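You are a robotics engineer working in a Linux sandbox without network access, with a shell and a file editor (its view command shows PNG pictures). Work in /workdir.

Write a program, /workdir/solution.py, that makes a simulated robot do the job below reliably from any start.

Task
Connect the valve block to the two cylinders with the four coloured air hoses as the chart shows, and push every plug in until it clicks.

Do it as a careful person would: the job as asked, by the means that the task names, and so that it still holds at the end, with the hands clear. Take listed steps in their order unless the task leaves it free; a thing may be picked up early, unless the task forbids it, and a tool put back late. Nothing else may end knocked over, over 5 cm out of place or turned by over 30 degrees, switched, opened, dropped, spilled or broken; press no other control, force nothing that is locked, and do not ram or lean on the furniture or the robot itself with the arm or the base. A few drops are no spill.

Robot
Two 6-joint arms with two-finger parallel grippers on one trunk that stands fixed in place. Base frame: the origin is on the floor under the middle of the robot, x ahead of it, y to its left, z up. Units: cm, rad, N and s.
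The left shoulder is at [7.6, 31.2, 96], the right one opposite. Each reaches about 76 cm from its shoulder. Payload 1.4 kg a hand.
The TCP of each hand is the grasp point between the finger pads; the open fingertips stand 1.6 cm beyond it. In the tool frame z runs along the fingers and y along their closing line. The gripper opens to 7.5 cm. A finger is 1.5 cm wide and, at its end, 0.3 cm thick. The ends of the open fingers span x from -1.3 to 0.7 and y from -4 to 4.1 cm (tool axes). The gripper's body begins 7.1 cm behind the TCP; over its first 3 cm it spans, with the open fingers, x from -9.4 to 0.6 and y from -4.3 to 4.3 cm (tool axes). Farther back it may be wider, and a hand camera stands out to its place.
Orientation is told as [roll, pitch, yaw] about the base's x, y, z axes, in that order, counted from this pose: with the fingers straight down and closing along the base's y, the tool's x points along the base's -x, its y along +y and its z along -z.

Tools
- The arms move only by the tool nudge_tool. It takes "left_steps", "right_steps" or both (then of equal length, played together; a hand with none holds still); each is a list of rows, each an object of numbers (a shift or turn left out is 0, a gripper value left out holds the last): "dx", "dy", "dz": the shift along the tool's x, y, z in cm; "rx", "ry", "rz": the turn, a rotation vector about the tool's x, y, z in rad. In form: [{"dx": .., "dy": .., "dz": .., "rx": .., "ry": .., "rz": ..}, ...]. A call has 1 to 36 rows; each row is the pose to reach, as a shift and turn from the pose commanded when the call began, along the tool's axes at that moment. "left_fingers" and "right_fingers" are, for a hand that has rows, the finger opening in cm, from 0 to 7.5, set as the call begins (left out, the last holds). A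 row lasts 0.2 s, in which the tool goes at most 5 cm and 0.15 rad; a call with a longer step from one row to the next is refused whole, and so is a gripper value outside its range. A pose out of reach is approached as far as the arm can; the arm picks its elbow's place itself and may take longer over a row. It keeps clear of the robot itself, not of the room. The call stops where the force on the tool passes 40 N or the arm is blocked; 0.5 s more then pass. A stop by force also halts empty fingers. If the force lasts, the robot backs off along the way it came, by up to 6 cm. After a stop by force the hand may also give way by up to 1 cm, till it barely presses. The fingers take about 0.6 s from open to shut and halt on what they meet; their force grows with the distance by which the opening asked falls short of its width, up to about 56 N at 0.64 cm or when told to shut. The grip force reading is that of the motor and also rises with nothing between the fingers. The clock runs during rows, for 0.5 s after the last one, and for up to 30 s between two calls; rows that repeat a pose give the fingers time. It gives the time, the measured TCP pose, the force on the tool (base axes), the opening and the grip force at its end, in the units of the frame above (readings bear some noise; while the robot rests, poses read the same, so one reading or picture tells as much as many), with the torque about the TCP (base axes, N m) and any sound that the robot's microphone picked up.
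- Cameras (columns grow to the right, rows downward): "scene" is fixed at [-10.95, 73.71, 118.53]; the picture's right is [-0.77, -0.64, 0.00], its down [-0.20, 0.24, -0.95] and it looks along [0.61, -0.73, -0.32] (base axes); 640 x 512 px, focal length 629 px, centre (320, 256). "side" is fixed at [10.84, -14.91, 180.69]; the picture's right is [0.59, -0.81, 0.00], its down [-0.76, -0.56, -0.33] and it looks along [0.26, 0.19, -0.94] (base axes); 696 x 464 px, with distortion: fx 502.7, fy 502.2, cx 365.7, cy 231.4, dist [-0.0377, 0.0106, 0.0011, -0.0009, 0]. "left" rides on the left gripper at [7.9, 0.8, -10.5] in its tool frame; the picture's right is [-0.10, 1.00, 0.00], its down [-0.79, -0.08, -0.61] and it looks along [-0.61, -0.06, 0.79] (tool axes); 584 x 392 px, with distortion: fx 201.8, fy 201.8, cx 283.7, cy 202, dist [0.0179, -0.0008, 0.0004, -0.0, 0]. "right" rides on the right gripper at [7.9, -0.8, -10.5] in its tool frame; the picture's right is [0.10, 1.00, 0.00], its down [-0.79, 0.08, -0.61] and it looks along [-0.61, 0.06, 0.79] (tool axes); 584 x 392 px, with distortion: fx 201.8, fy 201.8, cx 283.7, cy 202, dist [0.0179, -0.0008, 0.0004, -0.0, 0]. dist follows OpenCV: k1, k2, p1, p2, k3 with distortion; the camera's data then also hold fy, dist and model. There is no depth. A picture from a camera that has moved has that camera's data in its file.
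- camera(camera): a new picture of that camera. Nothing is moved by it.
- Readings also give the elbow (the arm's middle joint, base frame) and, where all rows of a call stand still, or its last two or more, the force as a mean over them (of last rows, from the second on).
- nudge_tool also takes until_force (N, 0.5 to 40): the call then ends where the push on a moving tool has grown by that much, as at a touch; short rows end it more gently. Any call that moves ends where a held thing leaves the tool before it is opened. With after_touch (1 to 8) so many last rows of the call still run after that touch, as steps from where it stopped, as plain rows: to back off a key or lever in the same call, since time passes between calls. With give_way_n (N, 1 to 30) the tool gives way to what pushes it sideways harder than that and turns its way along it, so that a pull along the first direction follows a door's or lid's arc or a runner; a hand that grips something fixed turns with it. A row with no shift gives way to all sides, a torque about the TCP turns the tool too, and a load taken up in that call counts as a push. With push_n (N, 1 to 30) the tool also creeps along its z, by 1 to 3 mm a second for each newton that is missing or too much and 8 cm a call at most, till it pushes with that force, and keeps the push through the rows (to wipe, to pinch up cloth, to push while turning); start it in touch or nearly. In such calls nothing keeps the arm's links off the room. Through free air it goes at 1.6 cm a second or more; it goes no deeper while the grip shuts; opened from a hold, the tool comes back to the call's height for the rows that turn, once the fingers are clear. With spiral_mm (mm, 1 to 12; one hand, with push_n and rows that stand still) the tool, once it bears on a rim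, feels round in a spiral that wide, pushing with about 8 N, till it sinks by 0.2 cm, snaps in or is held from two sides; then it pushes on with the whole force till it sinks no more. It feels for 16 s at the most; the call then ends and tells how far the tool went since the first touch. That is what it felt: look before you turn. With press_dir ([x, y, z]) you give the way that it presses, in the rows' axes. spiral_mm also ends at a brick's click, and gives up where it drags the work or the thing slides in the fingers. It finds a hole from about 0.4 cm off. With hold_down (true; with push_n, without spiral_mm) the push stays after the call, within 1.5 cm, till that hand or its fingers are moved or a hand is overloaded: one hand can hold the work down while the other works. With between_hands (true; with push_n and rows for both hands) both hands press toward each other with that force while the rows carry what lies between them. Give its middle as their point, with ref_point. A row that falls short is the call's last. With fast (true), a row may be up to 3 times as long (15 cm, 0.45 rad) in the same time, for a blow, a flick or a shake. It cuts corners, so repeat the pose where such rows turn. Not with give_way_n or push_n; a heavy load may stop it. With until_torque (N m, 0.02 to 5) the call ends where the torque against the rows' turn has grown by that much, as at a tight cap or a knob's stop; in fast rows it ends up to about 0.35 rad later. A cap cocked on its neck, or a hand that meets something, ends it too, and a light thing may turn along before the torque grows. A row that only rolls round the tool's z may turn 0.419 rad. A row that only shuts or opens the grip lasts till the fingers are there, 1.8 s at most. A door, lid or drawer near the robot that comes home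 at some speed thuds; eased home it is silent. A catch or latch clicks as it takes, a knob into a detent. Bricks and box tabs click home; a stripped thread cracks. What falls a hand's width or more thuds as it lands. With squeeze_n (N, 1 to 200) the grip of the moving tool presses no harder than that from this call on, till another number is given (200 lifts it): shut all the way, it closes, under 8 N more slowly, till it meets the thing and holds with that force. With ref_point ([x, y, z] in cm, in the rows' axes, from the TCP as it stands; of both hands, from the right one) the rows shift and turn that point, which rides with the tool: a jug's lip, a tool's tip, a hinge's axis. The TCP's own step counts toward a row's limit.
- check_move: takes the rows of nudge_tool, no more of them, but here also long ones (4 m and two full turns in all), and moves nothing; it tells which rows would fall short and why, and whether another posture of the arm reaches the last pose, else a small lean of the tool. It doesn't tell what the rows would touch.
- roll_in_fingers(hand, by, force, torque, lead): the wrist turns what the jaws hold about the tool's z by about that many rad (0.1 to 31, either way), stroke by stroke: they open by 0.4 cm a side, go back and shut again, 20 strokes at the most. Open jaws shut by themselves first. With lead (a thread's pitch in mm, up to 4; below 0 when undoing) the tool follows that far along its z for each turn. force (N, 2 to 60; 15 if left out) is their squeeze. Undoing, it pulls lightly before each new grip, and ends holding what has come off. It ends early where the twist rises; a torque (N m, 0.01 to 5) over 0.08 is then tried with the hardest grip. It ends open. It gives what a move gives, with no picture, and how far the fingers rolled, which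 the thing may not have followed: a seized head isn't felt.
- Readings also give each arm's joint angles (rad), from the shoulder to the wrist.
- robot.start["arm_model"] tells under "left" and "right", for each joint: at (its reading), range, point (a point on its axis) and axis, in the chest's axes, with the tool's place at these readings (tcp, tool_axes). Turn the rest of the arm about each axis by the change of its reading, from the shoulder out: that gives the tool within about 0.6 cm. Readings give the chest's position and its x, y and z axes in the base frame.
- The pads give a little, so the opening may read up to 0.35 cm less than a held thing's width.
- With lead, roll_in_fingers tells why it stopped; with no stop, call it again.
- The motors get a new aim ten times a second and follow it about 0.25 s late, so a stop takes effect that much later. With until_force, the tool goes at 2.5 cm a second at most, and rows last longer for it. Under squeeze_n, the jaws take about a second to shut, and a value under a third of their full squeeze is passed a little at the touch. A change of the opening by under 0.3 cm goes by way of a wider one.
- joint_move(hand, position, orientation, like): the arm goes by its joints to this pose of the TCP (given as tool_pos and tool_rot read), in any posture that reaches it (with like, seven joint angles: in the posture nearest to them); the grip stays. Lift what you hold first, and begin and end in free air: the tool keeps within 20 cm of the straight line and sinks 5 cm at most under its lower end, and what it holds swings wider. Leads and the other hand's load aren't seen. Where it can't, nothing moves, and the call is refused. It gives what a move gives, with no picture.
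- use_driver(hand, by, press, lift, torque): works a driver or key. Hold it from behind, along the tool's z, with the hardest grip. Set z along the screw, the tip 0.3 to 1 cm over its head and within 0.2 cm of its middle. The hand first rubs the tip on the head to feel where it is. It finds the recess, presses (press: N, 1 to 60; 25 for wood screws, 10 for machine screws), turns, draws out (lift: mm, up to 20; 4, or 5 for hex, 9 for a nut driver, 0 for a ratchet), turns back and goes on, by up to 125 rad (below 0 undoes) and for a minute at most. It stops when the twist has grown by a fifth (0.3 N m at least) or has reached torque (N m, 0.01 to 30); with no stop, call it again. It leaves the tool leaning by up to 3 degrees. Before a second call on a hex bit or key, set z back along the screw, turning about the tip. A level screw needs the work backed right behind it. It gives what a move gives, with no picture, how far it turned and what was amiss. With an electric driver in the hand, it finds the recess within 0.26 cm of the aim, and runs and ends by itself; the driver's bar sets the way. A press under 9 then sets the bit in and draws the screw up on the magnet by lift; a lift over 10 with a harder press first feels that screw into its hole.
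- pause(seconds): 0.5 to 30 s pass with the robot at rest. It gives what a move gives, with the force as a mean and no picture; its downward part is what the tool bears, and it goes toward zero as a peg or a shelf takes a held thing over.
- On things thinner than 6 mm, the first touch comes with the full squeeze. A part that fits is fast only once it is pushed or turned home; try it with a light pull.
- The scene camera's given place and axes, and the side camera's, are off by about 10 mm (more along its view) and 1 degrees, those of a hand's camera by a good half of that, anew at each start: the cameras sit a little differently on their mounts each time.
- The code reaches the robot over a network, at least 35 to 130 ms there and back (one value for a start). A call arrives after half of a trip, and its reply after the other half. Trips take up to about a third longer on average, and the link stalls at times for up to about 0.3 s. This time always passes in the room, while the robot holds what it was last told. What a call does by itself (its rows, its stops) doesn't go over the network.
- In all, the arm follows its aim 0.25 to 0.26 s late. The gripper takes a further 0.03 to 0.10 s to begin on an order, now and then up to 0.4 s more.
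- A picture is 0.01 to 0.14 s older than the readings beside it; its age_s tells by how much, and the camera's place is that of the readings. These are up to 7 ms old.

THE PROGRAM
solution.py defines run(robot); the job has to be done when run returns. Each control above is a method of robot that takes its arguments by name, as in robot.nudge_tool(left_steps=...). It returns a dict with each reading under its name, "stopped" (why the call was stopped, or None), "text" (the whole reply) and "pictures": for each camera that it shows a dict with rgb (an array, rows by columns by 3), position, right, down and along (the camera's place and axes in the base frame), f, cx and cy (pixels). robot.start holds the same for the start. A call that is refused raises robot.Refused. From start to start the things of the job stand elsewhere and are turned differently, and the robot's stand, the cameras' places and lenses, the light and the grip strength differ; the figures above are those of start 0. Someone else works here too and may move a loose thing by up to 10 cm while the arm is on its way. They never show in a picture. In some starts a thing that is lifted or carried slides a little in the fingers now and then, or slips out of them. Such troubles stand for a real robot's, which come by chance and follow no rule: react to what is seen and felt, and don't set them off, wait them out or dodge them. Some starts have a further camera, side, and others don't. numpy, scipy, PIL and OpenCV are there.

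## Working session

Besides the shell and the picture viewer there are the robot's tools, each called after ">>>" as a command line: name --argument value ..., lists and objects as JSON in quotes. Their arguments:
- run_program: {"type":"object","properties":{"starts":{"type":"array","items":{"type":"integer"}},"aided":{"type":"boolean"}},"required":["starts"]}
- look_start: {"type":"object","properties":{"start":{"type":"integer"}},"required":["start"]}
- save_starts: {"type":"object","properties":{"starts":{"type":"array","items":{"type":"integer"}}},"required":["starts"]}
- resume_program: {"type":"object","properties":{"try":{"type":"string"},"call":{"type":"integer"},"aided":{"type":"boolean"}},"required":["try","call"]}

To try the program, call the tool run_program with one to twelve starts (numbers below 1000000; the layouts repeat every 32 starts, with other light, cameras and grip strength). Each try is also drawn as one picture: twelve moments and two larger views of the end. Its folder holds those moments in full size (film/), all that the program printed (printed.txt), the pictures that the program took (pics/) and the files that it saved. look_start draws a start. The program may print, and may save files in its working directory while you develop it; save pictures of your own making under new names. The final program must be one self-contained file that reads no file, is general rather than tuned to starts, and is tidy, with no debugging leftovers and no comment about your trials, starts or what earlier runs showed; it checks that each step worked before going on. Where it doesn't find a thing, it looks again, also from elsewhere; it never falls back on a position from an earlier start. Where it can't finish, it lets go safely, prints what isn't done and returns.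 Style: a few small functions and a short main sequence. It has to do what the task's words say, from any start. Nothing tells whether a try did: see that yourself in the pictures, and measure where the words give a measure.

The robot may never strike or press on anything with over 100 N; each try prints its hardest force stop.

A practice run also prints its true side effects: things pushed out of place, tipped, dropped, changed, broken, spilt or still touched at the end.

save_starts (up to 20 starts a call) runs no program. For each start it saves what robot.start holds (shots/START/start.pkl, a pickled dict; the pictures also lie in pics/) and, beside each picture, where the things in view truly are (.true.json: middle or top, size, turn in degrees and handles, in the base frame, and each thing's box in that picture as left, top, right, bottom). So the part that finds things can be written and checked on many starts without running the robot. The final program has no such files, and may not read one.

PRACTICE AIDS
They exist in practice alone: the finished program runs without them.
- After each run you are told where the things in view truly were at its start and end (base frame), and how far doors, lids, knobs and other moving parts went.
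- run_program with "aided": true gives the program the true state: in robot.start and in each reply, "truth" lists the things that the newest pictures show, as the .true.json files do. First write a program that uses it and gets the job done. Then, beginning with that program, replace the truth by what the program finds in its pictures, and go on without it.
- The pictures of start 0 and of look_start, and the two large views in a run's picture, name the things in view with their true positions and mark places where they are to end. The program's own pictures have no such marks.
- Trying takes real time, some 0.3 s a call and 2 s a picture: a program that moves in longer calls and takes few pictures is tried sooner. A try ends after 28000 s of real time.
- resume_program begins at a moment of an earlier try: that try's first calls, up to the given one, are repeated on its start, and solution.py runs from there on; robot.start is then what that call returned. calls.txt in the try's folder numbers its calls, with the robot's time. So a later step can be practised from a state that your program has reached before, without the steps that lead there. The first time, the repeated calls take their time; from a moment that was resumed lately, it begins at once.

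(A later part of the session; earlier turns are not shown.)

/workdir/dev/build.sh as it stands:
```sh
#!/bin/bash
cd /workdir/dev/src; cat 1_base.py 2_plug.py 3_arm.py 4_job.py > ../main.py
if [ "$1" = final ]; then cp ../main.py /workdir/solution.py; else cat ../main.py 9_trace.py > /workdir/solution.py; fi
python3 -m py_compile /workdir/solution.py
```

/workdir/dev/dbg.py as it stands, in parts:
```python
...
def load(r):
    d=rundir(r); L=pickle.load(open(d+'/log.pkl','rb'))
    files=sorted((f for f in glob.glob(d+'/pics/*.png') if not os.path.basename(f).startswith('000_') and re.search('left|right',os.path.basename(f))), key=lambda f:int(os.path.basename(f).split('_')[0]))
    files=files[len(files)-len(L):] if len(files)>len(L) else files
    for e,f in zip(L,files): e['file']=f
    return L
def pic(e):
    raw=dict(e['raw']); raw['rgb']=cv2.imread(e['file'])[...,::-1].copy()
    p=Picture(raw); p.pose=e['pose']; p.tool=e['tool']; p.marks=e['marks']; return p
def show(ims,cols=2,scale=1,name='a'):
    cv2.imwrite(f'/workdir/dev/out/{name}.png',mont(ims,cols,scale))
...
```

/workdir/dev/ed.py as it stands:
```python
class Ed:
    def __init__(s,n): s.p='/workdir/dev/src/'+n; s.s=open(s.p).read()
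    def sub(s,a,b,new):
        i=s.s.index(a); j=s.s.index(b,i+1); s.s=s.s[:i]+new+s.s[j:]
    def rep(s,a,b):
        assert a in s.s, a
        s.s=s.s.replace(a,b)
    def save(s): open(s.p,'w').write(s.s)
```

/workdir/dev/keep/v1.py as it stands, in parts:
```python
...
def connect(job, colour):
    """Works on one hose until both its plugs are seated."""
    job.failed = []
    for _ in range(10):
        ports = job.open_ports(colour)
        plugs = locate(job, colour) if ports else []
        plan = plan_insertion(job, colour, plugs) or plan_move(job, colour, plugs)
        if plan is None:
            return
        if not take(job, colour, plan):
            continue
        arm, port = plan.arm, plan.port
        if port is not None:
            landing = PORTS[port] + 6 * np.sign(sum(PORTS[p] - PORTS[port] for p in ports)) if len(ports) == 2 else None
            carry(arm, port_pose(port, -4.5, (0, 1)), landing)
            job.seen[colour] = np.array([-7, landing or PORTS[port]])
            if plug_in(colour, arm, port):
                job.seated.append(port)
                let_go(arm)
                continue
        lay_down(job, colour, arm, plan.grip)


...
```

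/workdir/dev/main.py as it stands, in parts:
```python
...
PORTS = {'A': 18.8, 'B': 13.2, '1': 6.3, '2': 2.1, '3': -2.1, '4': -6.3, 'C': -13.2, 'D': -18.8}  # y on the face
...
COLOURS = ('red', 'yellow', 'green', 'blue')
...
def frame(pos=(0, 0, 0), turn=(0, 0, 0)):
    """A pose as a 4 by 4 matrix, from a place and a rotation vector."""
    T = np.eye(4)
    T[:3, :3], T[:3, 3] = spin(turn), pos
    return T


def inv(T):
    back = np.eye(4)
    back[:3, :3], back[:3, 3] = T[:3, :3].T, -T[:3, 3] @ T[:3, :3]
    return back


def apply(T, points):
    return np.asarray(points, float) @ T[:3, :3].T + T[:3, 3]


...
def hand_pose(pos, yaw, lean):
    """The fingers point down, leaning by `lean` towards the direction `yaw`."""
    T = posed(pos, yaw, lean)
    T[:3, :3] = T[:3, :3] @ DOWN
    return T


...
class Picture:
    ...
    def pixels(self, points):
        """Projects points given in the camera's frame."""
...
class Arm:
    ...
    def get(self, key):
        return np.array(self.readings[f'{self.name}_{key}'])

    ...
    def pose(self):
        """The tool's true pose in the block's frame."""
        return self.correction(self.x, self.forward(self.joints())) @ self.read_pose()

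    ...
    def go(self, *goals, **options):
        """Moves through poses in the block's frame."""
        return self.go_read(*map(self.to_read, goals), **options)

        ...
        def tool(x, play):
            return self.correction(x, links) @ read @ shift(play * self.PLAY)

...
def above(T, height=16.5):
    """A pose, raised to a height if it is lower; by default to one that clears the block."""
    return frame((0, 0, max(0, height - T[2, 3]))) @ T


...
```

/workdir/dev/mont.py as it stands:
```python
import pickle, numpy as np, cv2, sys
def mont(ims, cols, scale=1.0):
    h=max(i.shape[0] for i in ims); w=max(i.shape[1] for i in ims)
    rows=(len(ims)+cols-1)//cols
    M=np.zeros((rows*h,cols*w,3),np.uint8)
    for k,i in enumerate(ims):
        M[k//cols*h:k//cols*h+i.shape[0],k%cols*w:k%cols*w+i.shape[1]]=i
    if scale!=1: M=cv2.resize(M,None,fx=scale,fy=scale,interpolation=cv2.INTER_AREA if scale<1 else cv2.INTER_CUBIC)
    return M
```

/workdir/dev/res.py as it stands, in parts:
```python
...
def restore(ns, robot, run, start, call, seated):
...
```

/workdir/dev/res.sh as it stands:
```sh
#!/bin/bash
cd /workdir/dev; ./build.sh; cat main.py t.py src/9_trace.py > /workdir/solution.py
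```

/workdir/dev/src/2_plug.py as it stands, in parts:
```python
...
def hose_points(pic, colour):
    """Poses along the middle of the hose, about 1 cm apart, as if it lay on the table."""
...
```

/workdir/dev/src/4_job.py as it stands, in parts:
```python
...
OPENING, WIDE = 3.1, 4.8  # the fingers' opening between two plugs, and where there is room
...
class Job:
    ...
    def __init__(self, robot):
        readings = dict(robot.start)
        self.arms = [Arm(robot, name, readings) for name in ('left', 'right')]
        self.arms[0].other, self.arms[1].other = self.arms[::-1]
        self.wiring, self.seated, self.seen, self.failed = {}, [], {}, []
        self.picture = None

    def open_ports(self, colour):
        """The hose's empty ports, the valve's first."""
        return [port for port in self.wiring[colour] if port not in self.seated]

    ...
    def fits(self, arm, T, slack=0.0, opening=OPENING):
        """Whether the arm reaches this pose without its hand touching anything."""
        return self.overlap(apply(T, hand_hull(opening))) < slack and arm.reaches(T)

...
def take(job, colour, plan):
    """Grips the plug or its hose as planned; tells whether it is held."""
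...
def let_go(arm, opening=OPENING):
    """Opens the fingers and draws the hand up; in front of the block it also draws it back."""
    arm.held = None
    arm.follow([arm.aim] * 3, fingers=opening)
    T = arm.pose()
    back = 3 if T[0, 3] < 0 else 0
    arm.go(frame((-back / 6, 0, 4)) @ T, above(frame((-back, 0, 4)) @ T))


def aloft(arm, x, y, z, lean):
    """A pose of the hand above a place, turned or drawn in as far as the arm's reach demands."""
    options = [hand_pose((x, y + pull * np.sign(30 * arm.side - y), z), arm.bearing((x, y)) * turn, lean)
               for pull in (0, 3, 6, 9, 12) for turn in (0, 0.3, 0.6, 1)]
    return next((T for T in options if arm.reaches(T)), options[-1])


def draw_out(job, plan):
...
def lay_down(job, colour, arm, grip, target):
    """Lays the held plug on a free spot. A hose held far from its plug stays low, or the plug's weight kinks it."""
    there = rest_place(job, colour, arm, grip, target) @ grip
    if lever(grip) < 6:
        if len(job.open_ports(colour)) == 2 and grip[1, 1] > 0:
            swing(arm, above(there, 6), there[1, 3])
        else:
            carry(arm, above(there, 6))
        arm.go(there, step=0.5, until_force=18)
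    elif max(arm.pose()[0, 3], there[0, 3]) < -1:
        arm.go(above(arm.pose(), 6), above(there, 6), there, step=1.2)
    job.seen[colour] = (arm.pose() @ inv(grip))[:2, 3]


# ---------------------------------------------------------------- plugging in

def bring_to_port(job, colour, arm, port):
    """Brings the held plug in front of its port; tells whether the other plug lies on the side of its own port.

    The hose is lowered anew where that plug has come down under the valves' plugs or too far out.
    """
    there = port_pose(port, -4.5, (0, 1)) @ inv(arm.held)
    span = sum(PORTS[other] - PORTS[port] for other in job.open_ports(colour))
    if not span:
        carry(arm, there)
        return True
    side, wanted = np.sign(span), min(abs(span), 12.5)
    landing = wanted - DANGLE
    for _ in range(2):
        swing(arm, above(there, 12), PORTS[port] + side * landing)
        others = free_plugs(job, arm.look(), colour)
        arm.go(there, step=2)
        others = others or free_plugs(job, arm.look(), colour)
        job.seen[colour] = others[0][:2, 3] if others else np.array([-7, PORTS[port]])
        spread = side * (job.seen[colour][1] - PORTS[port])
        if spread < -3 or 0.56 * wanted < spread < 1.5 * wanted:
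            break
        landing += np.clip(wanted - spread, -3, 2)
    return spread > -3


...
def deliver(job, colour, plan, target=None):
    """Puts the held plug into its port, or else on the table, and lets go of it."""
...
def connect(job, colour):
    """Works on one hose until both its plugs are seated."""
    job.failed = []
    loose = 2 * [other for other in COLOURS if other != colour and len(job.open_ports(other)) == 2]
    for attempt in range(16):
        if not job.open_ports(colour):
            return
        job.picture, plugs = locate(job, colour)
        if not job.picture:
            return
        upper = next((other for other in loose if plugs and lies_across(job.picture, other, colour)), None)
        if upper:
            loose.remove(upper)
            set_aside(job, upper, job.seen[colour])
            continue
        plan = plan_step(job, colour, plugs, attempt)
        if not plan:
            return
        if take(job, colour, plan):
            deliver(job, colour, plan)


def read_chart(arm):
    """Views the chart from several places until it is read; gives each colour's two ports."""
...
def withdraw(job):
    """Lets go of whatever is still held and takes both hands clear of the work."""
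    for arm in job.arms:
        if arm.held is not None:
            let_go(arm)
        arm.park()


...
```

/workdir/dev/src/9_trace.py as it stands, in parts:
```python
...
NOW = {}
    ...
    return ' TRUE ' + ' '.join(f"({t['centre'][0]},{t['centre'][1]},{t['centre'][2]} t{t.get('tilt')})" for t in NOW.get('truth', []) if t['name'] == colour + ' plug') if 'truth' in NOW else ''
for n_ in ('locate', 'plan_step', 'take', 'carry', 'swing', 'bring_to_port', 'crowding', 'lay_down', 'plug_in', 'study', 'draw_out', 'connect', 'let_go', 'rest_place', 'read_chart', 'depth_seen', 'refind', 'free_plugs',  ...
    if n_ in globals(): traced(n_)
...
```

View /workdir/dev/out/a.png

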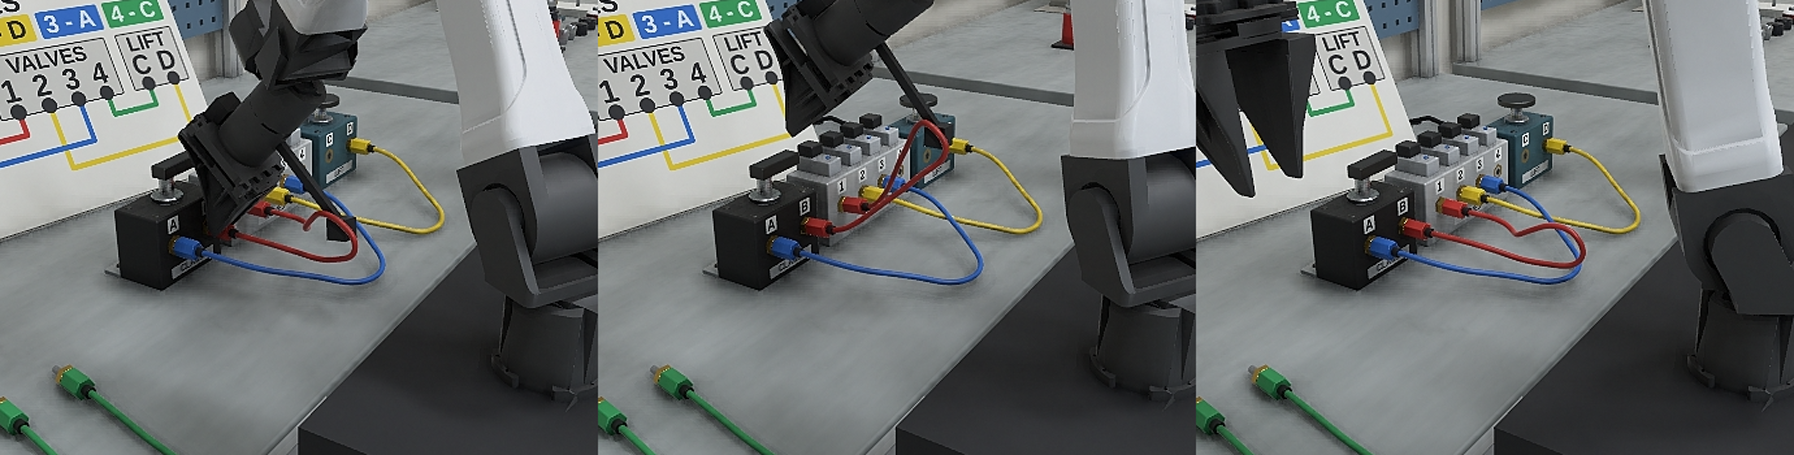

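```bash
cd /workdir/dev; cat > t.py <<'E'
import sys; sys.path.insert(0, '/workdir/dev'); import res
def run(robot):
    job = res.restore(globals(), robot, 41, 240, 302, '2D3A1')
    arm = job.arms[0]; arm.held = None
    y = arm.pose()[1, 3]; print(arm.pose()[:3, 3], arm.get('force'))
    for x, z, lean in ((2, 17, 0.8), (6, 20, 1.1), (7, 25, 1.3), (7, 30, 1.3), (4, 36, 1.3)):
        arm.go(aloft(arm, x, y, z, lean), step=1.5); print(arm.pose()[:3, 3], arm.get('force'))
        robot.camera(camera='scene')
E
./res.sh; grep -n "" ../runs/046_start240/calls.txt | tail -12
```

```text
332:332 545.7 s camera
333:333 553.0 s nudge_tool
334:334 553.0 s camera
335:335 554.5 s nudge_tool
336:336 556.1 s nudge_tool
337:337 556.2 s camera
338:338 557.4 s nudge_tool
339:339 560.8 s nudge_tool
340:340 560.9 s camera
341:341 564.6 s nudge_tool
342:342 564.7 s camera
343:343 568.9 s nudge_tool
```

>>> resume_program --try "046_start240" --call 336

```text
start 240: the program ran to its end; ended at 565 s after 11 calls; force stops 0; side effects: none; picture: runs/047_start240/film.png
truly, at the start (base frame, cm): red air hose middle [48.3, -34.4, 74.8]; red plug middle [59.0, -38.0, 75.2], turned 171.0 degrees; red plug middle [56.3, -42.9, 74.9], turned -133.0 degrees; yellow air hose middle [41.3, 22.2, 74.4]; yellow plug middle [51.9, 28.3, 74.9], turned 15.0 degrees; yellow plug middle [53.5, 22.3, 74.9], turned 18.0 degrees; blue air hose middle [45.7, -35.3, 74.9]; blue plug middle [54.6, -26.8, 74.9], turned -159.0 degrees; blue plug middle [57.3, -31.7, 74.9], turned -149.0 degrees; green air hose middle [32.2, 41.4, 74.4]; green plug middle [44.5, 42.3, 74.9], turned -10.0 degrees; green plug middle [43.3, 36.2, 74.9], turned -10.0 degrees
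truly, at the end (base frame, cm): red air hose middle [35.6, 8.5, 79.3]; red plug middle [46.8, 11.2, 78.5], turned -90.0 degrees; red plug middle [46.7, 4.3, 78.5], turned -90.0 degrees; yellow air hose middle [36.3, -10.3, 76.4]; yellow plug middle [46.9, 0.1, 78.5], turned 32.0 degrees; yellow plug middle [46.9, -20.8, 78.5], turned -13.0 degrees; blue air hose middle [36.2, 6.3, 76.9]; blue plug middle [46.9, 16.8, 78.5], turned -85.0 degrees; blue plug middle [46.9, -4.1, 78.5], turned 77.0 degrees; green air hose middle [32.2, 41.4, 74.4]; green plug middle [44.5, 42.3, 74.9], turned -10.0 degrees; green plug middle [43.3, 36.2, 74.9], turned -10.0 degrees; air line chart middle [78.1, 4.0, 87.3], turned -104.0 degrees
[-0.79 12.35 16.43] [ 16.7  -4.7 -20.2]
[ 1.04 10.88 15.63] [  7.2  -5.2 -19.6]
[ 3.08 13.31 20.27] [ 1.4 -0.2 -2.2]
[ 7.06 12.67 25.66] [ 2.9 -1.4  1.5]
[ 7.03 12.18 29.13] [-0.5  0.4 -1.4]
[ 3.98 12.36 36.06] [-0.5  0.4 -3.1]
real 10 cpu 1
```

```bash
cd /workdir/dev; cat > t1.py <<'E'
from ed import Ed
e=Ed('4_job.py')
e.rep('''above(frame((-back, 0, 4)) @ T))
''','''above(frame((-back, 0, 4)) @ T))
    if np.linalg.norm(arm.get('force')) > 15:
        shed_hose(arm)


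def shed_hose(arm):
    """Tips the camera's stalk down and leads it towards the block, so that a hose that has caught on it slides off."""
    y = arm.pose()[1, 3]
    arm.go(aloft(arm, 2, y, 17.5, 0.8), aloft(arm, 6, y, 20, 1.1), aloft(arm, 7, y, 30, 1.3), step=1.5)
''')
e.save()
E
python3 t1.py; ./build.sh; grep -n "def hose_points" -A32 src/2_plug.py; cat > t0.py <<'E'
from dbg import *
L=load((41,240))
ims=[]
for k in (71,72,73,106,107,108,109,110,111,112,115,116,117,200,205):
    p=pic(L[k]); h=hose_points(p,'red'); im=cv2.imread(L[k]['file'])
    for T in h: cv2.circle(im,tuple(p.pixels(apply(inv(p.pose),T[:3,3])).astype(int)),3,(255,255,0),-1)
    print(k,L[k]['n'],len(h),np.round(np.array([T[:2,3] for T in h]).min(0),1) if h else '',np.round(np.array([T[:2,3] for T in h]).max(0),1) if h else '', p.tool[:3,3])
    ims.append(im[::-1,::-1].copy())
show(ims[3:],cols=4,scale=0.8)
E
python3 t0.py
```

```text
152:def hose_points(pic, colour):
153-    """Poses along the middle of the hose, about 1 cm apart, as if it lay on the table."""
154-    width = cv2.distanceTransform((pic.maps[colour] > 0.5).astype(np.uint8), cv2.DIST_L2, 5)
155-    v, u = np.nonzero((width > 1.3) & (width > cv2.dilate(width, np.ones((3, 3))) - 0.4))
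156-    if not len(u):
157-        return []
158-    places, depth = pic.on_plane(np.c_[u, v], 0.5)
159-    places = places[on_table(pic, places) & (depth < 40) & (width[v, u] * depth / pic.K[0, 0] < 0.6)]
160-    yaws, poses = np.radians(np.arange(-90, 90, 6)), []
161-    lines = np.linspace(-1.6, 1.6, 9)[:, None] * np.c_[np.cos(yaws), np.sin(yaws), 0 * yaws][:, None]
162-    for place in places[np.unique(places.round(), axis=0, return_index=True)[1]]:
163-        along = pic.sample(apply(inv(pic.pose), place + lines), np.minimum(width, 3) / 3).mean(1)
164-        if along.max() > 0.45:
165-            poses.append(posed(place, yaws[along.argmax()]))
166-    return poses
167-
168-
169-def clutter(pic, image, T, inner, outer=2.2):
170-    """The share of the table round T that is taken up, on both sides from `inner` to `outer`."""
171-    x, y = np.meshgrid(np.linspace(-1.6, 1.2, 8), [s * v for s in (-1, 1) for v in np.linspace(inner, outer, 10)])
172-    flat = apply(posed((*T[:2, 3], 0), heading(T)), np.stack([x, y, 0 * x], -1))
173-    return max(pic.sample(apply(inv(pic.pose), flat + (0, 0, z)), image).mean() for z in (0.5, 1.5))
174-
175-
176-def lies_across(pic, upper, lower):
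177-    """Whether one hose hides a short stretch of another that runs on beyond it."""
178-    line = np.outer(np.arange(-3.5, 3.5, 0.1), (1, 0, 0))
179-    for T in hose_points(pic, lower):
180-        stretch = apply(inv(pic.pose) @ T, line)[None]
181-        own, over = (pic.sample(stretch, pic.maps[colour])[0] > 0.5 for colour in (lower, upper))
182-        if np.sum(over & (own.cumsum() > 2) & (own.cumsum() < own.sum() - 2)) > 2:
183-            return True
184-    return False
71 237 26 [-19.9   6.4] [0.4 8.1] [-9.79  5.29 13.16]
72 240 50 [-22.   6.] [-0.4  8. ] [-13.77   7.78  14.92]
73 254 42 [-13.7   3.5] [ 0.3 10.6] [-7.31 11.4  13.29]
106 364 26 [-15.8   3.5] [ 0.2 17.4] [-8.46 12.13 13.34]
107 367 44 [-19.6   2.9] [ 6.5 19.7] [-12.4   15.21  14.96]
108 369 27 [-8.1  4.5] [-0.5  9.6] [-5.18  9.28 17.32]
109 371 37 [-20.7   2.8] [-0.1 10.9] [-9.08 20.58 18.85]
110 373 27 [-13.5   5.7] [-0.5 10. ] [-8.84  0.96 19.34]
111 375 18 [-23.5   8.2] [-12.3  10.6] [-20.71  20.76  18.9 ]
112 377 44 [-24.   6.] [-1.2 11.1] [-20.69   1.42  19.18]
115 384 38 [-23.7   4.8] [-1.5 10.4] [-15.71  10.25  16.06]
116 396 27 [-15.   4.] [-0.2  9. ] [-5.39  9.94 13.24]
117 399 38 [-19.9   3.5] [0.4 9.5] [-9.4  13.04 15.16]
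200 666 38 [-24.2  11.5] [-3.4 18.1] [-20.93  20.89  18.89]
205 686 24 [-16.8  11.4] [ 0.2 14.1] [-8.14  9.72 13.17]
```

View /workdir/dev/out/a.png

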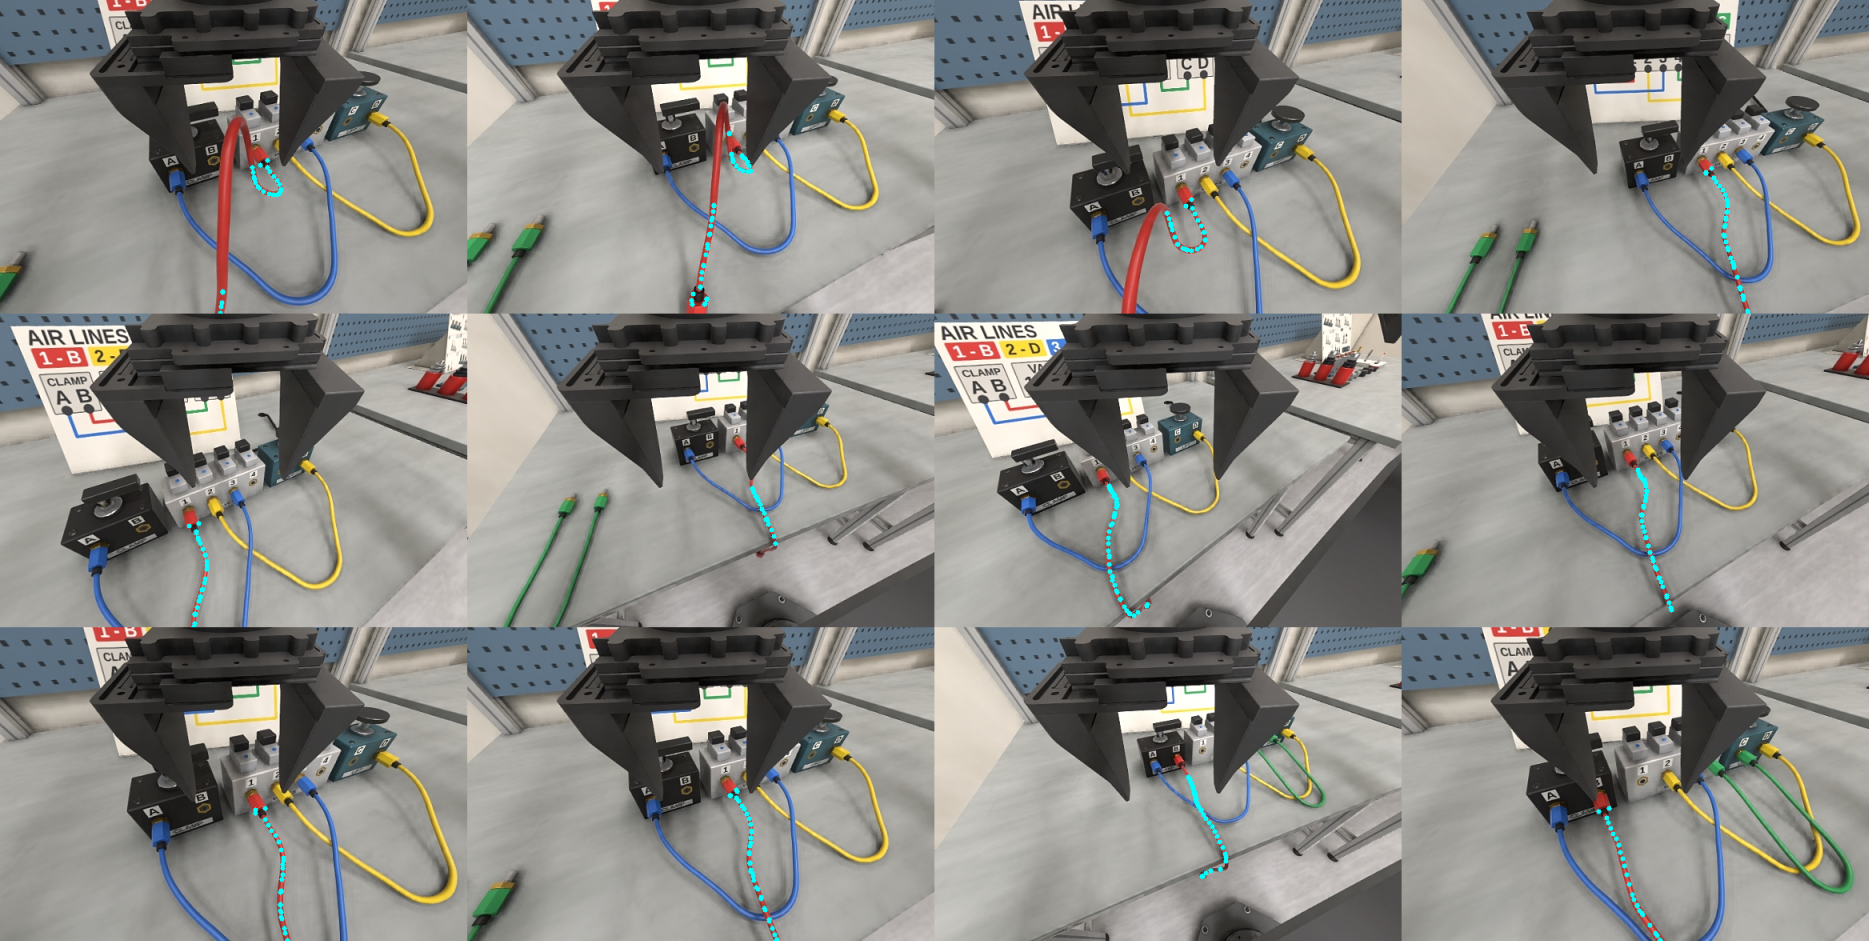

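```bash
cd /workdir/dev; cat > t1.py <<'E'
from ed import Ed
e=Ed('4_job.py')
e.rep('''# ---------------------------------------------------------------- plugging in
''','''def hangs_over(job, colour):
    """Whether a hose with one seated plug runs towards the table's edge as a single strand."""
    across = [T[1, 3] for T in hose_points(job.picture, colour) if -18 < T[0, 3] < -15]
    return len(job.open_ports(colour)) == 1 and bool(across) and np.ptp(across) < 5


def haul_in(job, colour, arm):
    """Draws the held hose in and to the side of its empty port, so that its hanging end comes up, and lets go."""
    side = np.sign(sum(PORTS[port] * (-1 if port in job.seated else 1) for port in job.wiring[colour]))
    here, arm.held = arm.pose(), None
    places = [hand_pose((x, here[1, 3] + 8 * side, 1.8), -0.9 * side, 0.3) for x in range(-3, -12, -1)]
    there = next((T for T in places if job.fits(arm, T, 0, WIDE)), here)
    arm.go(above(here, 7), above(there, 7), there, step=0.5, until_force=18)
    let_go(arm)


# ---------------------------------------------------------------- plugging in
''')
e.rep('''        if take(job, colour, plan):
            deliver(job, colour, plan)


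def read''','''        if not take(job, colour, plan):
            continue
        if not plugs and hangs_over(job, colour):
            haul_in(job, colour, plan.arm)
        else:
            deliver(job, colour, plan)


def read''')
e.save()
E
python3 t1.py; sed -i "s/'inspect', 'set_aside')/'inspect', 'set_aside', 'hangs_over', 'haul_in', 'shed_hose')/" src/9_trace.py; cat > t.py <<'E'
import sys; sys.path.insert(0, '/workdir/dev'); import res
_haul = haul_in
def haul_in(job, colour, arm):
    _haul(job, colour, arm); r = arm.robot.camera(camera='scene'); NOW['h'] = NOW.get('h', 0) + 1
    if NOW['h'] > 5: raise Unfinished
def run(robot):
    job = res.restore(globals(), robot, 41, 240, 381, '2D3A1')
    job.arms[1].parked = False; job.seen['red'] = np.array([-5, 10.])
    try: connect(job, 'red')
    except Unfinished: pass
    withdraw(job); print(job.seated)
E
./res.sh
```

```text
(no output)
```

>>> resume_program --try "041_start240" --call 381

```text
start 240: the program ran to its end; ended at 1134 s after 259 calls; force stops 0; side effects: none; picture: runs/048_start240/film.png
truly, at the start (base frame, cm): red air hose middle [48.3, -34.4, 74.8]; red plug middle [59.0, -38.0, 75.2], turned 171.0 degrees; red plug middle [56.3, -42.9, 74.9], turned -133.0 degrees; yellow air hose middle [41.3, 22.2, 74.4]; yellow plug middle [51.9, 28.3, 74.9], turned 15.0 degrees; yellow plug middle [53.5, 22.3, 74.9], turned 18.0 degrees; blue air hose middle [45.7, -35.3, 74.9]; blue plug middle [54.6, -26.8, 74.9], turned -159.0 degrees; blue plug middle [57.3, -31.7, 74.9], turned -149.0 degrees; green air hose middle [32.2, 41.4, 74.4]; green plug middle [44.5, 42.3, 74.9], turned -10.0 degrees; green plug middle [43.3, 36.2, 74.9], turned -10.0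 degrees
truly, at the end (base frame, cm): red air hose middle [30.4, 9.1, 72.0]; red plug middle [27.0, 9.1, 55.2], turned -102.0 degrees; red plug middle [46.0, 4.4, 78.3], turned -93.0 degrees; yellow air hose middle [36.3, -10.3, 76.4]; yellow plug middle [46.9, 0.1, 78.5], turned 32.0 degrees; yellow plug middle [46.9, -20.8, 78.5], turned -13.0 degrees; blue air hose middle [36.2, 6.3, 76.8]; blue plug middle [46.9, 16.8, 78.5], turned -84.0 degrees; blue plug middle [46.9, -4.1, 78.5], turned 81.0 degrees; green air hose middle [32.2, 41.4, 74.4]; green plug middle [44.5, 42.3, 74.9], turned -10.0 degrees; green plug middle [43.3, 36.2, 74.9], turned -10.0 degrees
['2', 'D', '3', 'A', '1']
real 392 cpu 26
```

```bash
cd /workdir/dev; cut -c1-150 ../runs/048_start240/trace.txt | grep  "take\|hangs\|haul\|!!\|shed\|~~"; python3 - <<'E'
import cv2,glob
from mont import mont
f=sorted(glob.glob('/workdir/runs/048_start240/pics/*scene.png'))[-6:]
cv2.imwrite('out/a.png',mont([cv2.imread(x)[180:480,100:560] for x in f],3,1.2))
E
```

```text
 30   668  take  red Plan(left <-1.8 6.5 0.90 y-12 p0> lean 0.30 turn False at -13.0,0.0 None) -> True 
 30   668  hangs_over  red -> True 
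 33   681    !! SHORT ['let_go'] left h: row 1 (row 1: the arm can't take that pose from this posture; short by 0.0 cm and 0.07 rad)
 35   683  haul_in  red left -> None 
 59   730  take  red Plan(left <-0.9 7.1 0.90 y-18 p0> lean 0.30 turn False at -13.0,0.0 None) -> True 
 59   730  hangs_over  red -> True 
 64   743  haul_in  red left -> None 
 90   792  take  red Plan(left <0.0 7.5 0.90 y-18 p0> lean 0.30 turn False at -13.0,0.0 None) -> False 
114   838  take  red Plan(left <-0.3 7.4 0.90 y-18 p0> lean 0.30 turn False at -13.0,0.0 None) -> True 
114   838  hangs_over  red -> True 
119   852  haul_in  red left -> None 
144   898    !! SHORT ['let_go'] left h: row 1 (row 1: the arm can't take that pose from this posture; short by 0.0 cm and 0.052 rad)
145   900  take  red Plan(left <0.9 7.5 0.90 y-18 p0> lean 0.30 turn False at -13.0,0.0 None) -> False 
169   946  take  red Plan(left <0.3 8.4 0.90 y-12 p0> lean 0.45 turn False at -13.0,0.0 None) -> True 
169   946  hangs_over  red -> True 
174   961  haul_in  red left -> None 
200  1010  take  red Plan(left <0.6 6.0 0.90 y-24 p0> lean 0.45 turn False at -13.0,0.0 None) -> False 
224  1057  take  red Plan(left <0.5 6.3 0.90 y-24 p0> lean 0.60 turn False at -13.0,0.0 None) -> True 
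224  1057  hangs_over  red -> True 
229  1070  haul_in  red left -> None 
253  1117  take  red Plan(left <0.7 6.1 0.90 y-24 p0> lean 0.60 turn False at -13.0,0.0 None) -> True 
253  1117  hangs_over  red -> True 
```

View /workdir/dev/out/a.png

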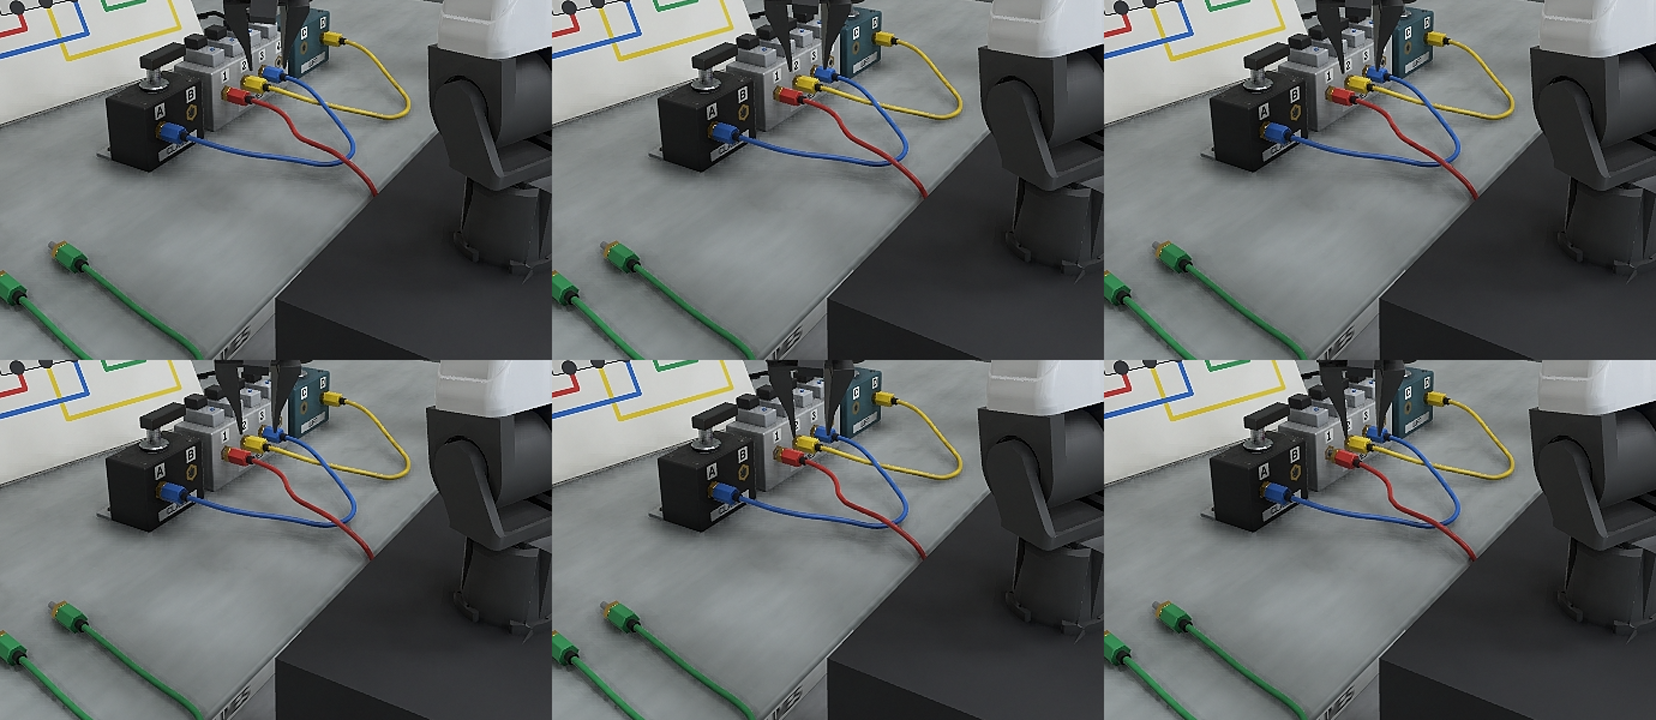

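>>> save_starts --starts '[208,144]'

```text
shots/208: start.pkl, pics/000_scene.true.json, pics/000_right.true.json, pics/000_left.true.json, pics/000_side.true.json
shots/144: start.pkl, pics/000_scene.true.json, pics/000_right.true.json, pics/000_left.true.json, pics/000_side.true.json
```

```bash
cd /workdir/dev; cat > t1.py <<'E'
from ed import Ed
import re
e=Ed('4_job.py')
s=open('src/4_job.py').read()
a=s.index('def haul_in('); b=s.index('# ---------------------------------------------------------------- plugging in')
e.rep(s[a:b],'')
e.rep('''        if not take(job, colour, plan):
            continue
        if not plugs and hangs_over(job, colour):
            haul_in(job, colour, plan.arm)
        else:
            deliver(job, colour, plan)
''','''        if take(job, colour, plan):
            deliver(job, colour, plan)
''')
e.rep('''        if not job.picture:
            return
''','''        if not job.picture or not plugs and hangs_over(job, colour):
            return
''')
e.rep('''    """Whether a hose with one seated plug runs towards the table's edge as a single strand."""''',
'''    """Whether a hose runs from its seated plug to the table's edge as a single strand, so that its end is lost."""''')
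e.rep('''    return spread > -3
''','''    job.lifts[colour] += 1
    return spread > (2 if job.lifts[colour] <= 2 else -3)
''')
e.rep('''    The hose is lowered anew where that plug has come down under the valves' plugs or too far out.
''','''    The hose is lowered anew where that plug has come down under the valves' plugs or too far out. Right under
    the held one it makes the hose stand up in a loop that catches on the camera, which is put up with last.
''')
e.rep('''        self.picture = None
''','''        self.picture, self.lifts = None, dict.fromkeys(COLOURS, 0)
''')
e.save()
E
python3 t1.py; grep -h " take  red\|bring_to_port  red" ../runs/041_start208/trace.txt ../runs/039_start144/trace.txt | cut -c1-130;  cat > t.py <<'E'
import sys; sys.path.insert(0, '/workdir/dev'); import res
def run(robot):
    tool = np.array(robot.start['right_tool_pos']); t = robot.start['time']
    for r, s, c in CASES:
        if abs(float([l for l in open('/workdir/runs/%03d_start%d/calls.txt' % (r, s)) if l.split()[0] == str(c)][0].split()[1]) - t) < 0.15: break
    job = res.restore(globals(), robot, r, s, c, '2D3A')
    job.arms[1].held = None; job.arms[0].parked = job.arms[1].parked = False; job.seen['red'] = np.array([-4, -45.])
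    connect(job, 'red')
    withdraw(job); print(job.seated)
E
grep -h "plug_in  blue" -A1 ../runs/041_start208/trace.txt ../runs/039_start144/trace.txt ../runs/041_start240/trace.txt | cut -c1-100
```

```text
115   172   take  red Plan(right <7.8 -40.3 0.93 y-52 p-2> lean 0.30 turn False at -0.3,0.0 None) -> True 
205   316  take  red Plan(right <-4.3 -48.7 1.14 y42 p8> lean 0.65 turn False at -0.5,0.0 1) -> True 
220   361  bring_to_port  red right 1 -> True 
278   480  take  red Plan(left <-3.3 7.4 0.90 y0 p0> lean 0.45 turn False at -5.1,0.0 None) -> True 
297   507  take  red Plan(left <-1.5 10.1 0.89 y-9 p0> lean 0.85 turn False at -0.7,0.0 B) -> True 
299   511  bring_to_port  red left B -> True 
108   165   take  red Plan(right <8.0 -40.3 0.89 y-53 p-1> lean 0.30 turn False at -0.3,0.0 None) -> True 
226   364  take  red Plan(right <-3.3 -48.4 1.12 y41 p7> lean 0.65 turn False at -0.5,0.0 1) -> True 
241   412  bring_to_port  red right 1 -> True 
262   452  take  red Plan(right <-2.9 -27.9 1.00 y18 p8> lean 0.65 turn False at -0.5,0.0 1) -> True 
269   476  bring_to_port  red right 1 -> False 
288   511  take  red Plan(right <-3.4 -30.9 0.89 y5 p2> lean 0.65 turn False at -0.5,0.0 1) -> True 
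295   532  bring_to_port  red right 1 -> True 
333   590  take  red Plan(left <-4.2 14.4 0.87 y16 p0> lean 0.65 turn False at -0.5,0.0 B) -> True 
335   596  bring_to_port  red left B -> True 
154   245  plug_in  blue right 3 -> True 
156   248  let_go right 3.10 -> None 
--
183   290  plug_in  blue left A -> True 
185   293  let_go left 3.10 -> None 
--
180   294  plug_in  blue right 3 -> True 
182   297  let_go right 3.10 -> None 
--
207   338  plug_in  blue left A -> True 
209   342  let_go left 3.10 -> None 
--
154   248  plug_in  blue right 3 -> True 
156   251  let_go right 3.10 -> None 
--
183   294  plug_in  blue left A -> True 
185   297  let_go left 3.10 -> None 
```

```bash
cd /workdir/dev; sed -i "1a CASES = ((41, 240, 185), (41, 208, 185), (39, 144, 209))" t.py; ./res.sh
```

```text
(no output)
```

>>> resume_program --try "041_start240" --call 185

```text
start 240: the program ran to its end; ended at 500 s after 111 calls; force stops 0; side effects: none; picture: runs/050_start240/film.png
truly, at the start (base frame, cm): red air hose middle [48.3, -34.4, 74.8]; red plug middle [59.0, -38.0, 75.2], turned 171.0 degrees; red plug middle [56.3, -42.9, 74.9], turned -133.0 degrees; yellow air hose middle [41.3, 22.2, 74.4]; yellow plug middle [51.9, 28.3, 74.9], turned 15.0 degrees; yellow plug middle [53.5, 22.3, 74.9], turned 18.0 degrees; blue air hose middle [45.7, -35.3, 74.9]; blue plug middle [54.6, -26.8, 74.9], turned -159.0 degrees; blue plug middle [57.3, -31.7, 74.9], turned -149.0 degrees; green air hose middle [32.2, 41.4, 74.4]; green plug middle [44.5, 42.3, 74.9], turned -10.0 degrees; green plug middle [43.3, 36.2, 74.9], turned -10.0 degrees
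truly, at the end (base frame, cm): red air hose middle [35.2, 7.8, 76.7]; red plug middle [46.9, 11.2, 78.5], turned -112.0 degrees; red plug middle [46.9, 4.3, 78.5], turned 50.0 degrees; yellow air hose middle [36.3, -10.3, 76.4]; yellow plug middle [46.9, 0.1, 78.5], turned 32.0 degrees; yellow plug middle [46.9, -20.8, 78.5], turned -13.0 degrees; blue air hose middle [36.2, 6.4, 76.7]; blue plug middle [46.9, 16.8, 78.5], turned -85.0 degrees; blue plug middle [46.9, -4.1, 78.5], turned 76.0 degrees; green air hose middle [32.2, 41.4, 74.4]; green plug middle [44.5, 42.3, 74.9], turned -10.0 degrees; green plug middle [43.3, 36.2, 74.9], turned -10.0 degrees
['2', 'D', '3', 'A', '1', 'B']
real 205 cpu 36
```

>>> resume_program --try "041_start208" --call 185

```text
start 208: the program ran to its end; ended at 490 s after 107 calls; force stops 0; side effects: none; picture: runs/051_start208/film.png
truly, at the start (base frame, cm): red air hose middle [48.3, -34.4, 74.8]; red plug middle [59.0, -38.0, 75.2], turned 171.0 degrees; red plug middle [56.3, -42.9, 74.9], turned -133.0 degrees; yellow air hose middle [41.3, 22.2, 74.4]; yellow plug middle [51.9, 28.3, 74.9], turned 15.0 degrees; yellow plug middle [53.5, 22.3, 74.9], turned 18.0 degrees; blue air hose middle [45.7, -35.3, 74.9]; blue plug middle [54.6, -26.8, 74.9], turned -159.0 degrees; blue plug middle [57.3, -31.7, 74.9], turned -149.0 degrees; green air hose middle [32.2, 41.4, 74.4]; green plug middle [44.5, 42.3, 74.9], turned -10.0 degrees; green plug middle [43.3, 36.2, 74.9], turned -10.0 degrees
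truly, at the end (base frame, cm): red air hose middle [35.2, 7.7, 76.7]; red plug middle [46.9, 11.2, 78.5], turned 137.0 degrees; red plug middle [46.9, 4.3, 78.5], turned 60.0 degrees; yellow air hose middle [36.3, -10.3, 76.4]; yellow plug middle [46.9, 0.1, 78.5], turned 60.0 degrees; yellow plug middle [46.9, -20.8, 78.5], turned -65.0 degrees; blue air hose middle [36.2, 6.4, 76.7]; blue plug middle [46.9, 16.8, 78.5], turned -87.0 degrees; blue plug middle [46.9, -4.1, 78.5], turned 69.0 degrees; green air hose middle [32.2, 41.4, 74.4]; green plug middle [44.5, 42.3, 74.9], turned -10.0 degrees; green plug middle [43.3, 36.2, 74.9], turned -10.0 degrees
['2', 'D', '3', 'A', '1', 'B']
real 201 cpu 37
```

```bash
cd /workdir; for d in $(ls -d runs/* | tail -2); do echo $d; grep "take\|bring\|swing\|free_pl\|plug_in\|!!\|shed" $d/trace.txt | cut -c1-130; done
```

```text
runs/050_start240
  5   304    free_plugs  pic0/3 red -> [<-4.5 -48.6 2.11 y43 p9>] 
  8   306    free_plugs  pic1/3 red -> [<-4.0 -49.1 1.10 y41 p6>] 
 10   308    free_plugs  pic2/0 red -> [<-4.0 -49.1 1.04 y39 p8>] 
 21   324  take  red Plan(right <-4.5 -48.6 2.11 y43 p9> lean 0.65 turn False at -0.5,0.0 1) -> True 
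 26   342   swing right <-9.2 6.3 12.00 y180 p-37> 4.20 -> None 
 27   342   free_plugs  pic7/16 red -> [] 
 29   347   free_plugs  pic8/16 red -> [] 
 33   362   swing right <-9.2 6.3 12.00 y180 p-37> 6.20 -> None 
 34   362   free_plugs  pic9/16 red -> [] 
 36   368   free_plugs  pic10/17 red -> [] 
 36   368  bring_to_port  red right 1 -> False 
 40   387   swing right <-4.5 -31.0 6.00 y180 p-37> -31.00 -> None 
 46   395    free_plugs  pic11/9 red -> [<-1.7 -34.4 0.87 y15 p0> <-2.2 -30.9 0.85 y2 p-0>] 
 57   408  take  red Plan(right <-1.7 -34.4 0.87 y15 p0> lean 0.65 turn False at -0.5,0.0 1) -> True 
 62   425   swing right <-8.8 6.3 12.00 y180 p-38> 4.20 -> None 
 63   425   free_plugs  pic16/16 red -> [<-7.3 15.8 0.98 y27 p-0>] 
 64   431  bring_to_port  red right 1 -> True 
 74   446    !! ['plug_in'] None snap
 74   446  plug_in  red right 1 -> True 
 80   458    free_plugs  pic20/13 red -> [] 
 83   460    free_plugs  pic21/12 red -> [] 
 85   462    free_plugs  pic22/15 red -> [<-4.0 13.4 0.88 y10 p1>] 
 96   473  take  red Plan(left <-4.0 13.4 0.88 y10 p1> lean 0.65 turn False at -0.5,0.0 B) -> True 
 98   478  bring_to_port  red left B -> True 
108   494    !! ['plug_in'] None snap
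108   494  plug_in  red left B -> True 
runs/051_start208
  5   300    free_plugs  pic0/3 red -> [<-4.8 -48.4 2.13 y43 p8>] 
  8   303    free_plugs  pic1/4 red -> [<-4.4 -48.8 1.12 y43 p8>] 
 10   305    free_plugs  pic2/1 red -> [<-4.3 -48.9 1.05 y41 p7>] 
 21   318  take  red Plan(right <-4.8 -48.4 2.13 y43 p8> lean 0.65 turn False at -0.5,0.0 1) -> True 
 26   337   swing right <-8.6 6.3 12.00 y-180 p-37> 4.20 -> None 
 27   337   free_plugs  pic7/16 red -> [] 
 29   341   free_plugs  pic8/15 red -> [] 
 33   356   swing right <-8.6 6.3 12.00 y-180 p-37> 6.20 -> None 
 34   356   free_plugs  pic9/16 red -> [] 
 36   362   free_plugs  pic10/15 red -> [] 
 36   362  bring_to_port  red right 1 -> False 
 40   380   swing right <-4.5 -31.0 6.00 y180 p-37> -31.00 -> None 
 46   389    free_plugs  pic11/9 red -> [<-3.6 -27.2 0.86 y17 p-1> <-2.1 -32.3 0.88 y26 p0>] 
 57   401  take  red Plan(right <-2.1 -32.3 0.88 y26 p0> lean 0.65 turn False at -0.5,0.0 1) -> True 
 62   418   swing right <-8.6 6.3 12.00 y180 p-38> 4.20 -> None 
 63   418   free_plugs  pic16/16 red -> [] 
 65   424   free_plugs  pic17/16 red -> [<-5.3 12.6 0.88 y10 p2>] 
 65   424  bring_to_port  red right 1 -> True 
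 75   441    !! ['plug_in'] None snap
 75   441  plug_in  red right 1 -> True 
 81   452    free_plugs  pic21/13 red -> [<-3.8 13.1 0.88 y6 p-0>] 
 92   464  take  red Plan(left <-3.8 13.1 0.88 y6 p-0> lean 0.65 turn False at -0.5,0.0 B) -> True 
 94   468  bring_to_port  red left B -> True 
104   484    !! ['plug_in'] None snap
104   484  plug_in  red left B -> True 
```

```bash
cd /workdir/dev; cat > t1.py <<'E'
from ed import Ed
e=Ed('4_job.py')
s=open('src/4_job.py').read()
a=s.index('def hangs_over('); b=s.index('# ---------------------------------------------------------------- plugging in')
e.rep(s[a:b],'')
e.rep('''        if not job.picture or not plugs and hangs_over(job, colour):
            return
''','''        unseen = 0 if plugs else unseen + 1
        if not job.picture or unseen > 2:
            return
''')
e.rep('''    job.failed = []
    loose =''','''    job.failed, unseen = [], 0
    loose =''')
e.rep('''there, step=1.2)''','''there, step=0.5, until_force=18)''')
e.save()
E
python3 t1.py; ./build.sh; awk '($1>=100 && $1<=128) || ($1>=228 && $1<=300)' ../runs/041_start226/trace.txt | grep -v "crowding\|refind\|study\| locate\|plan_step" | cut -c1-150
```

```text
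100   160  let_go left 4.80 -> None 
103   162    free_plugs  pic29/17 yellow -> [<-4.3 31.2 1.13 y10 p10> <-6.6 35.0 1.02 y1 p6>] 
114   175   measure_held left yellow True -> pic33/9 held [ 0.1   0.   -0.12] pitch 0.5 w 1.68
114   175  take  yellow Plan(left <-6.6 35.0 1.02 y1 p6> lean 0.65 turn False at -0.5,0.0 2) -> True 
115   178  draw_out  Plan(left <-6.6 35.0 1.02 y1 p6> lean 0.65 turn False at -0.5,0.0 2) -> None 
119   192   swing left <-8.0 2.1 12.00 y-180 p-37> -1.40 -> None 
120   192   free_plugs  pic34/23 yellow -> [<-7.5 -9.7 0.88 y-41 p0> <-11.9 -1.7 1.73 y-171 p-6>] 
121   197  bring_to_port  yellow left 2 -> True 
123   199   measure_held left yellow -> pic35/19 held [-0.2   0.03 -0.08] pitch 0.4 w 1.68
126   201   measure_held left yellow -> pic36/20 held [ 0.27 -0.01  0.05] pitch 11.0 w 1.68
126   201  plug_in  yellow left 2 -> False 
126   201   rest_place  yellow left <-0.5 0.0 0.70 y180 p-37> None -> <-4.0 32.5 1.10 y29 p0> 
228   377  let_go right 3.10 -> None 
231   381    free_plugs  pic63/12 blue -> [<-6.1 9.2 0.89 y30 p-0>] 
243   398   measure_held left blue True -> pic67/8 held [ 0.57 -0.02 -0.65] pitch -0.5 w 1.8
243   398  take  blue Plan(left <-6.1 9.2 0.89 y30 p-0> lean 0.65 turn False at -0.5,0.0 A) -> True 
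244   401  draw_out  Plan(left <-6.1 9.2 0.89 y30 p-0> lean 0.65 turn False at -0.5,0.0 A) -> None 
245   404   carry left <-8.5 18.8 6.14 y-180 p-38> -> None 
245   404  bring_to_port  blue left A -> True 
247   405   measure_held left blue -> pic68/11 held [-0.87  0.07 -0.27] pitch -0.6 w 1.79
247   405  plug_in  blue left A -> False 
247   405   rest_place  blue left <-0.5 0.0 0.70 y180 p-37> None -> <-7.4 11.1 1.10 y0 p0> 
248   408   carry left <-7.9 11.1 6.00 y180 p-37> -> None 
249   410  lay_down  blue left <-0.5 0.0 0.70 y180 p-37> None -> None 
251   413  let_go left 4.80 -> None 
254   416    free_plugs  pic69/15 blue -> [<-6.5 11.1 1.01 y36 p3>] 
265   429   measure_held left blue True -> pic73/6 held [ 0.35  0.01 -0.6 ] pitch 0.1 w 1.78
265   429  take  blue Plan(left <-6.5 11.1 1.01 y36 p3> lean 0.65 turn False at -0.5,0.0 A) -> True 
266   432  draw_out  Plan(left <-6.5 11.1 1.01 y36 p3> lean 0.65 turn False at -0.5,0.0 A) -> None 
267   435   carry left <-8.2 18.8 6.10 y-180 p-37> -> None 
267   435  bring_to_port  blue left A -> True 
269   436   measure_held left blue -> pic74/13 held [-0.45  0.07 -0.39] pitch 0.0 w 1.77
269   436  plug_in  blue left A -> False 
269   436   rest_place  blue left <-0.5 0.0 0.70 y180 p-37> None -> <-7.4 11.1 1.10 y0 p0> 
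270   439   carry left <-7.9 11.1 6.00 y180 p-37> -> None 
271   440  lay_down  blue left <-0.5 0.0 0.70 y180 p-37> None -> None 
273   444  let_go left 4.80 -> None 
276   446    free_plugs  pic75/15 blue -> [<-6.5 11.1 1.02 y36 p4>] 
287   459   measure_held left blue True -> pic79/6 held [ 1.   -0.06 -0.69] pitch 0.2 w 1.8
287   459  take  blue Plan(left <-6.5 11.1 1.02 y36 p4> lean 0.65 turn False at -0.5,0.0 A) -> True 
288   462  draw_out  Plan(left <-6.5 11.1 1.02 y36 p4> lean 0.65 turn False at -0.5,0.0 A) -> None 
289   464   carry left <-8.9 18.9 6.20 y-180 p-37> -> None 
289   464  bring_to_port  blue left A -> True 
291   466   measure_held left blue -> pic80/11 held [ 0.72 -0.03 -0.65] pitch 0.2 w 1.75
294   468   measure_held left blue -> pic81/14 held [ 0.12  0.03 -0.51] pitch 0.1 w 1.75
297   475   push from [-0.52 -0.09  0.2 ] F 5 -> False [-9.8  1.5  5.4]
298   475   tip_in_port left pic82/14 A -> [-0.45  0.06  0.12] 
299   480    !! ['plug_in'] None snap
299   480   push from [-0.25  0.26  0.11] F 22 -> True [-5.4  1.   3.4]
299   480  plug_in  blue left A -> True 
```

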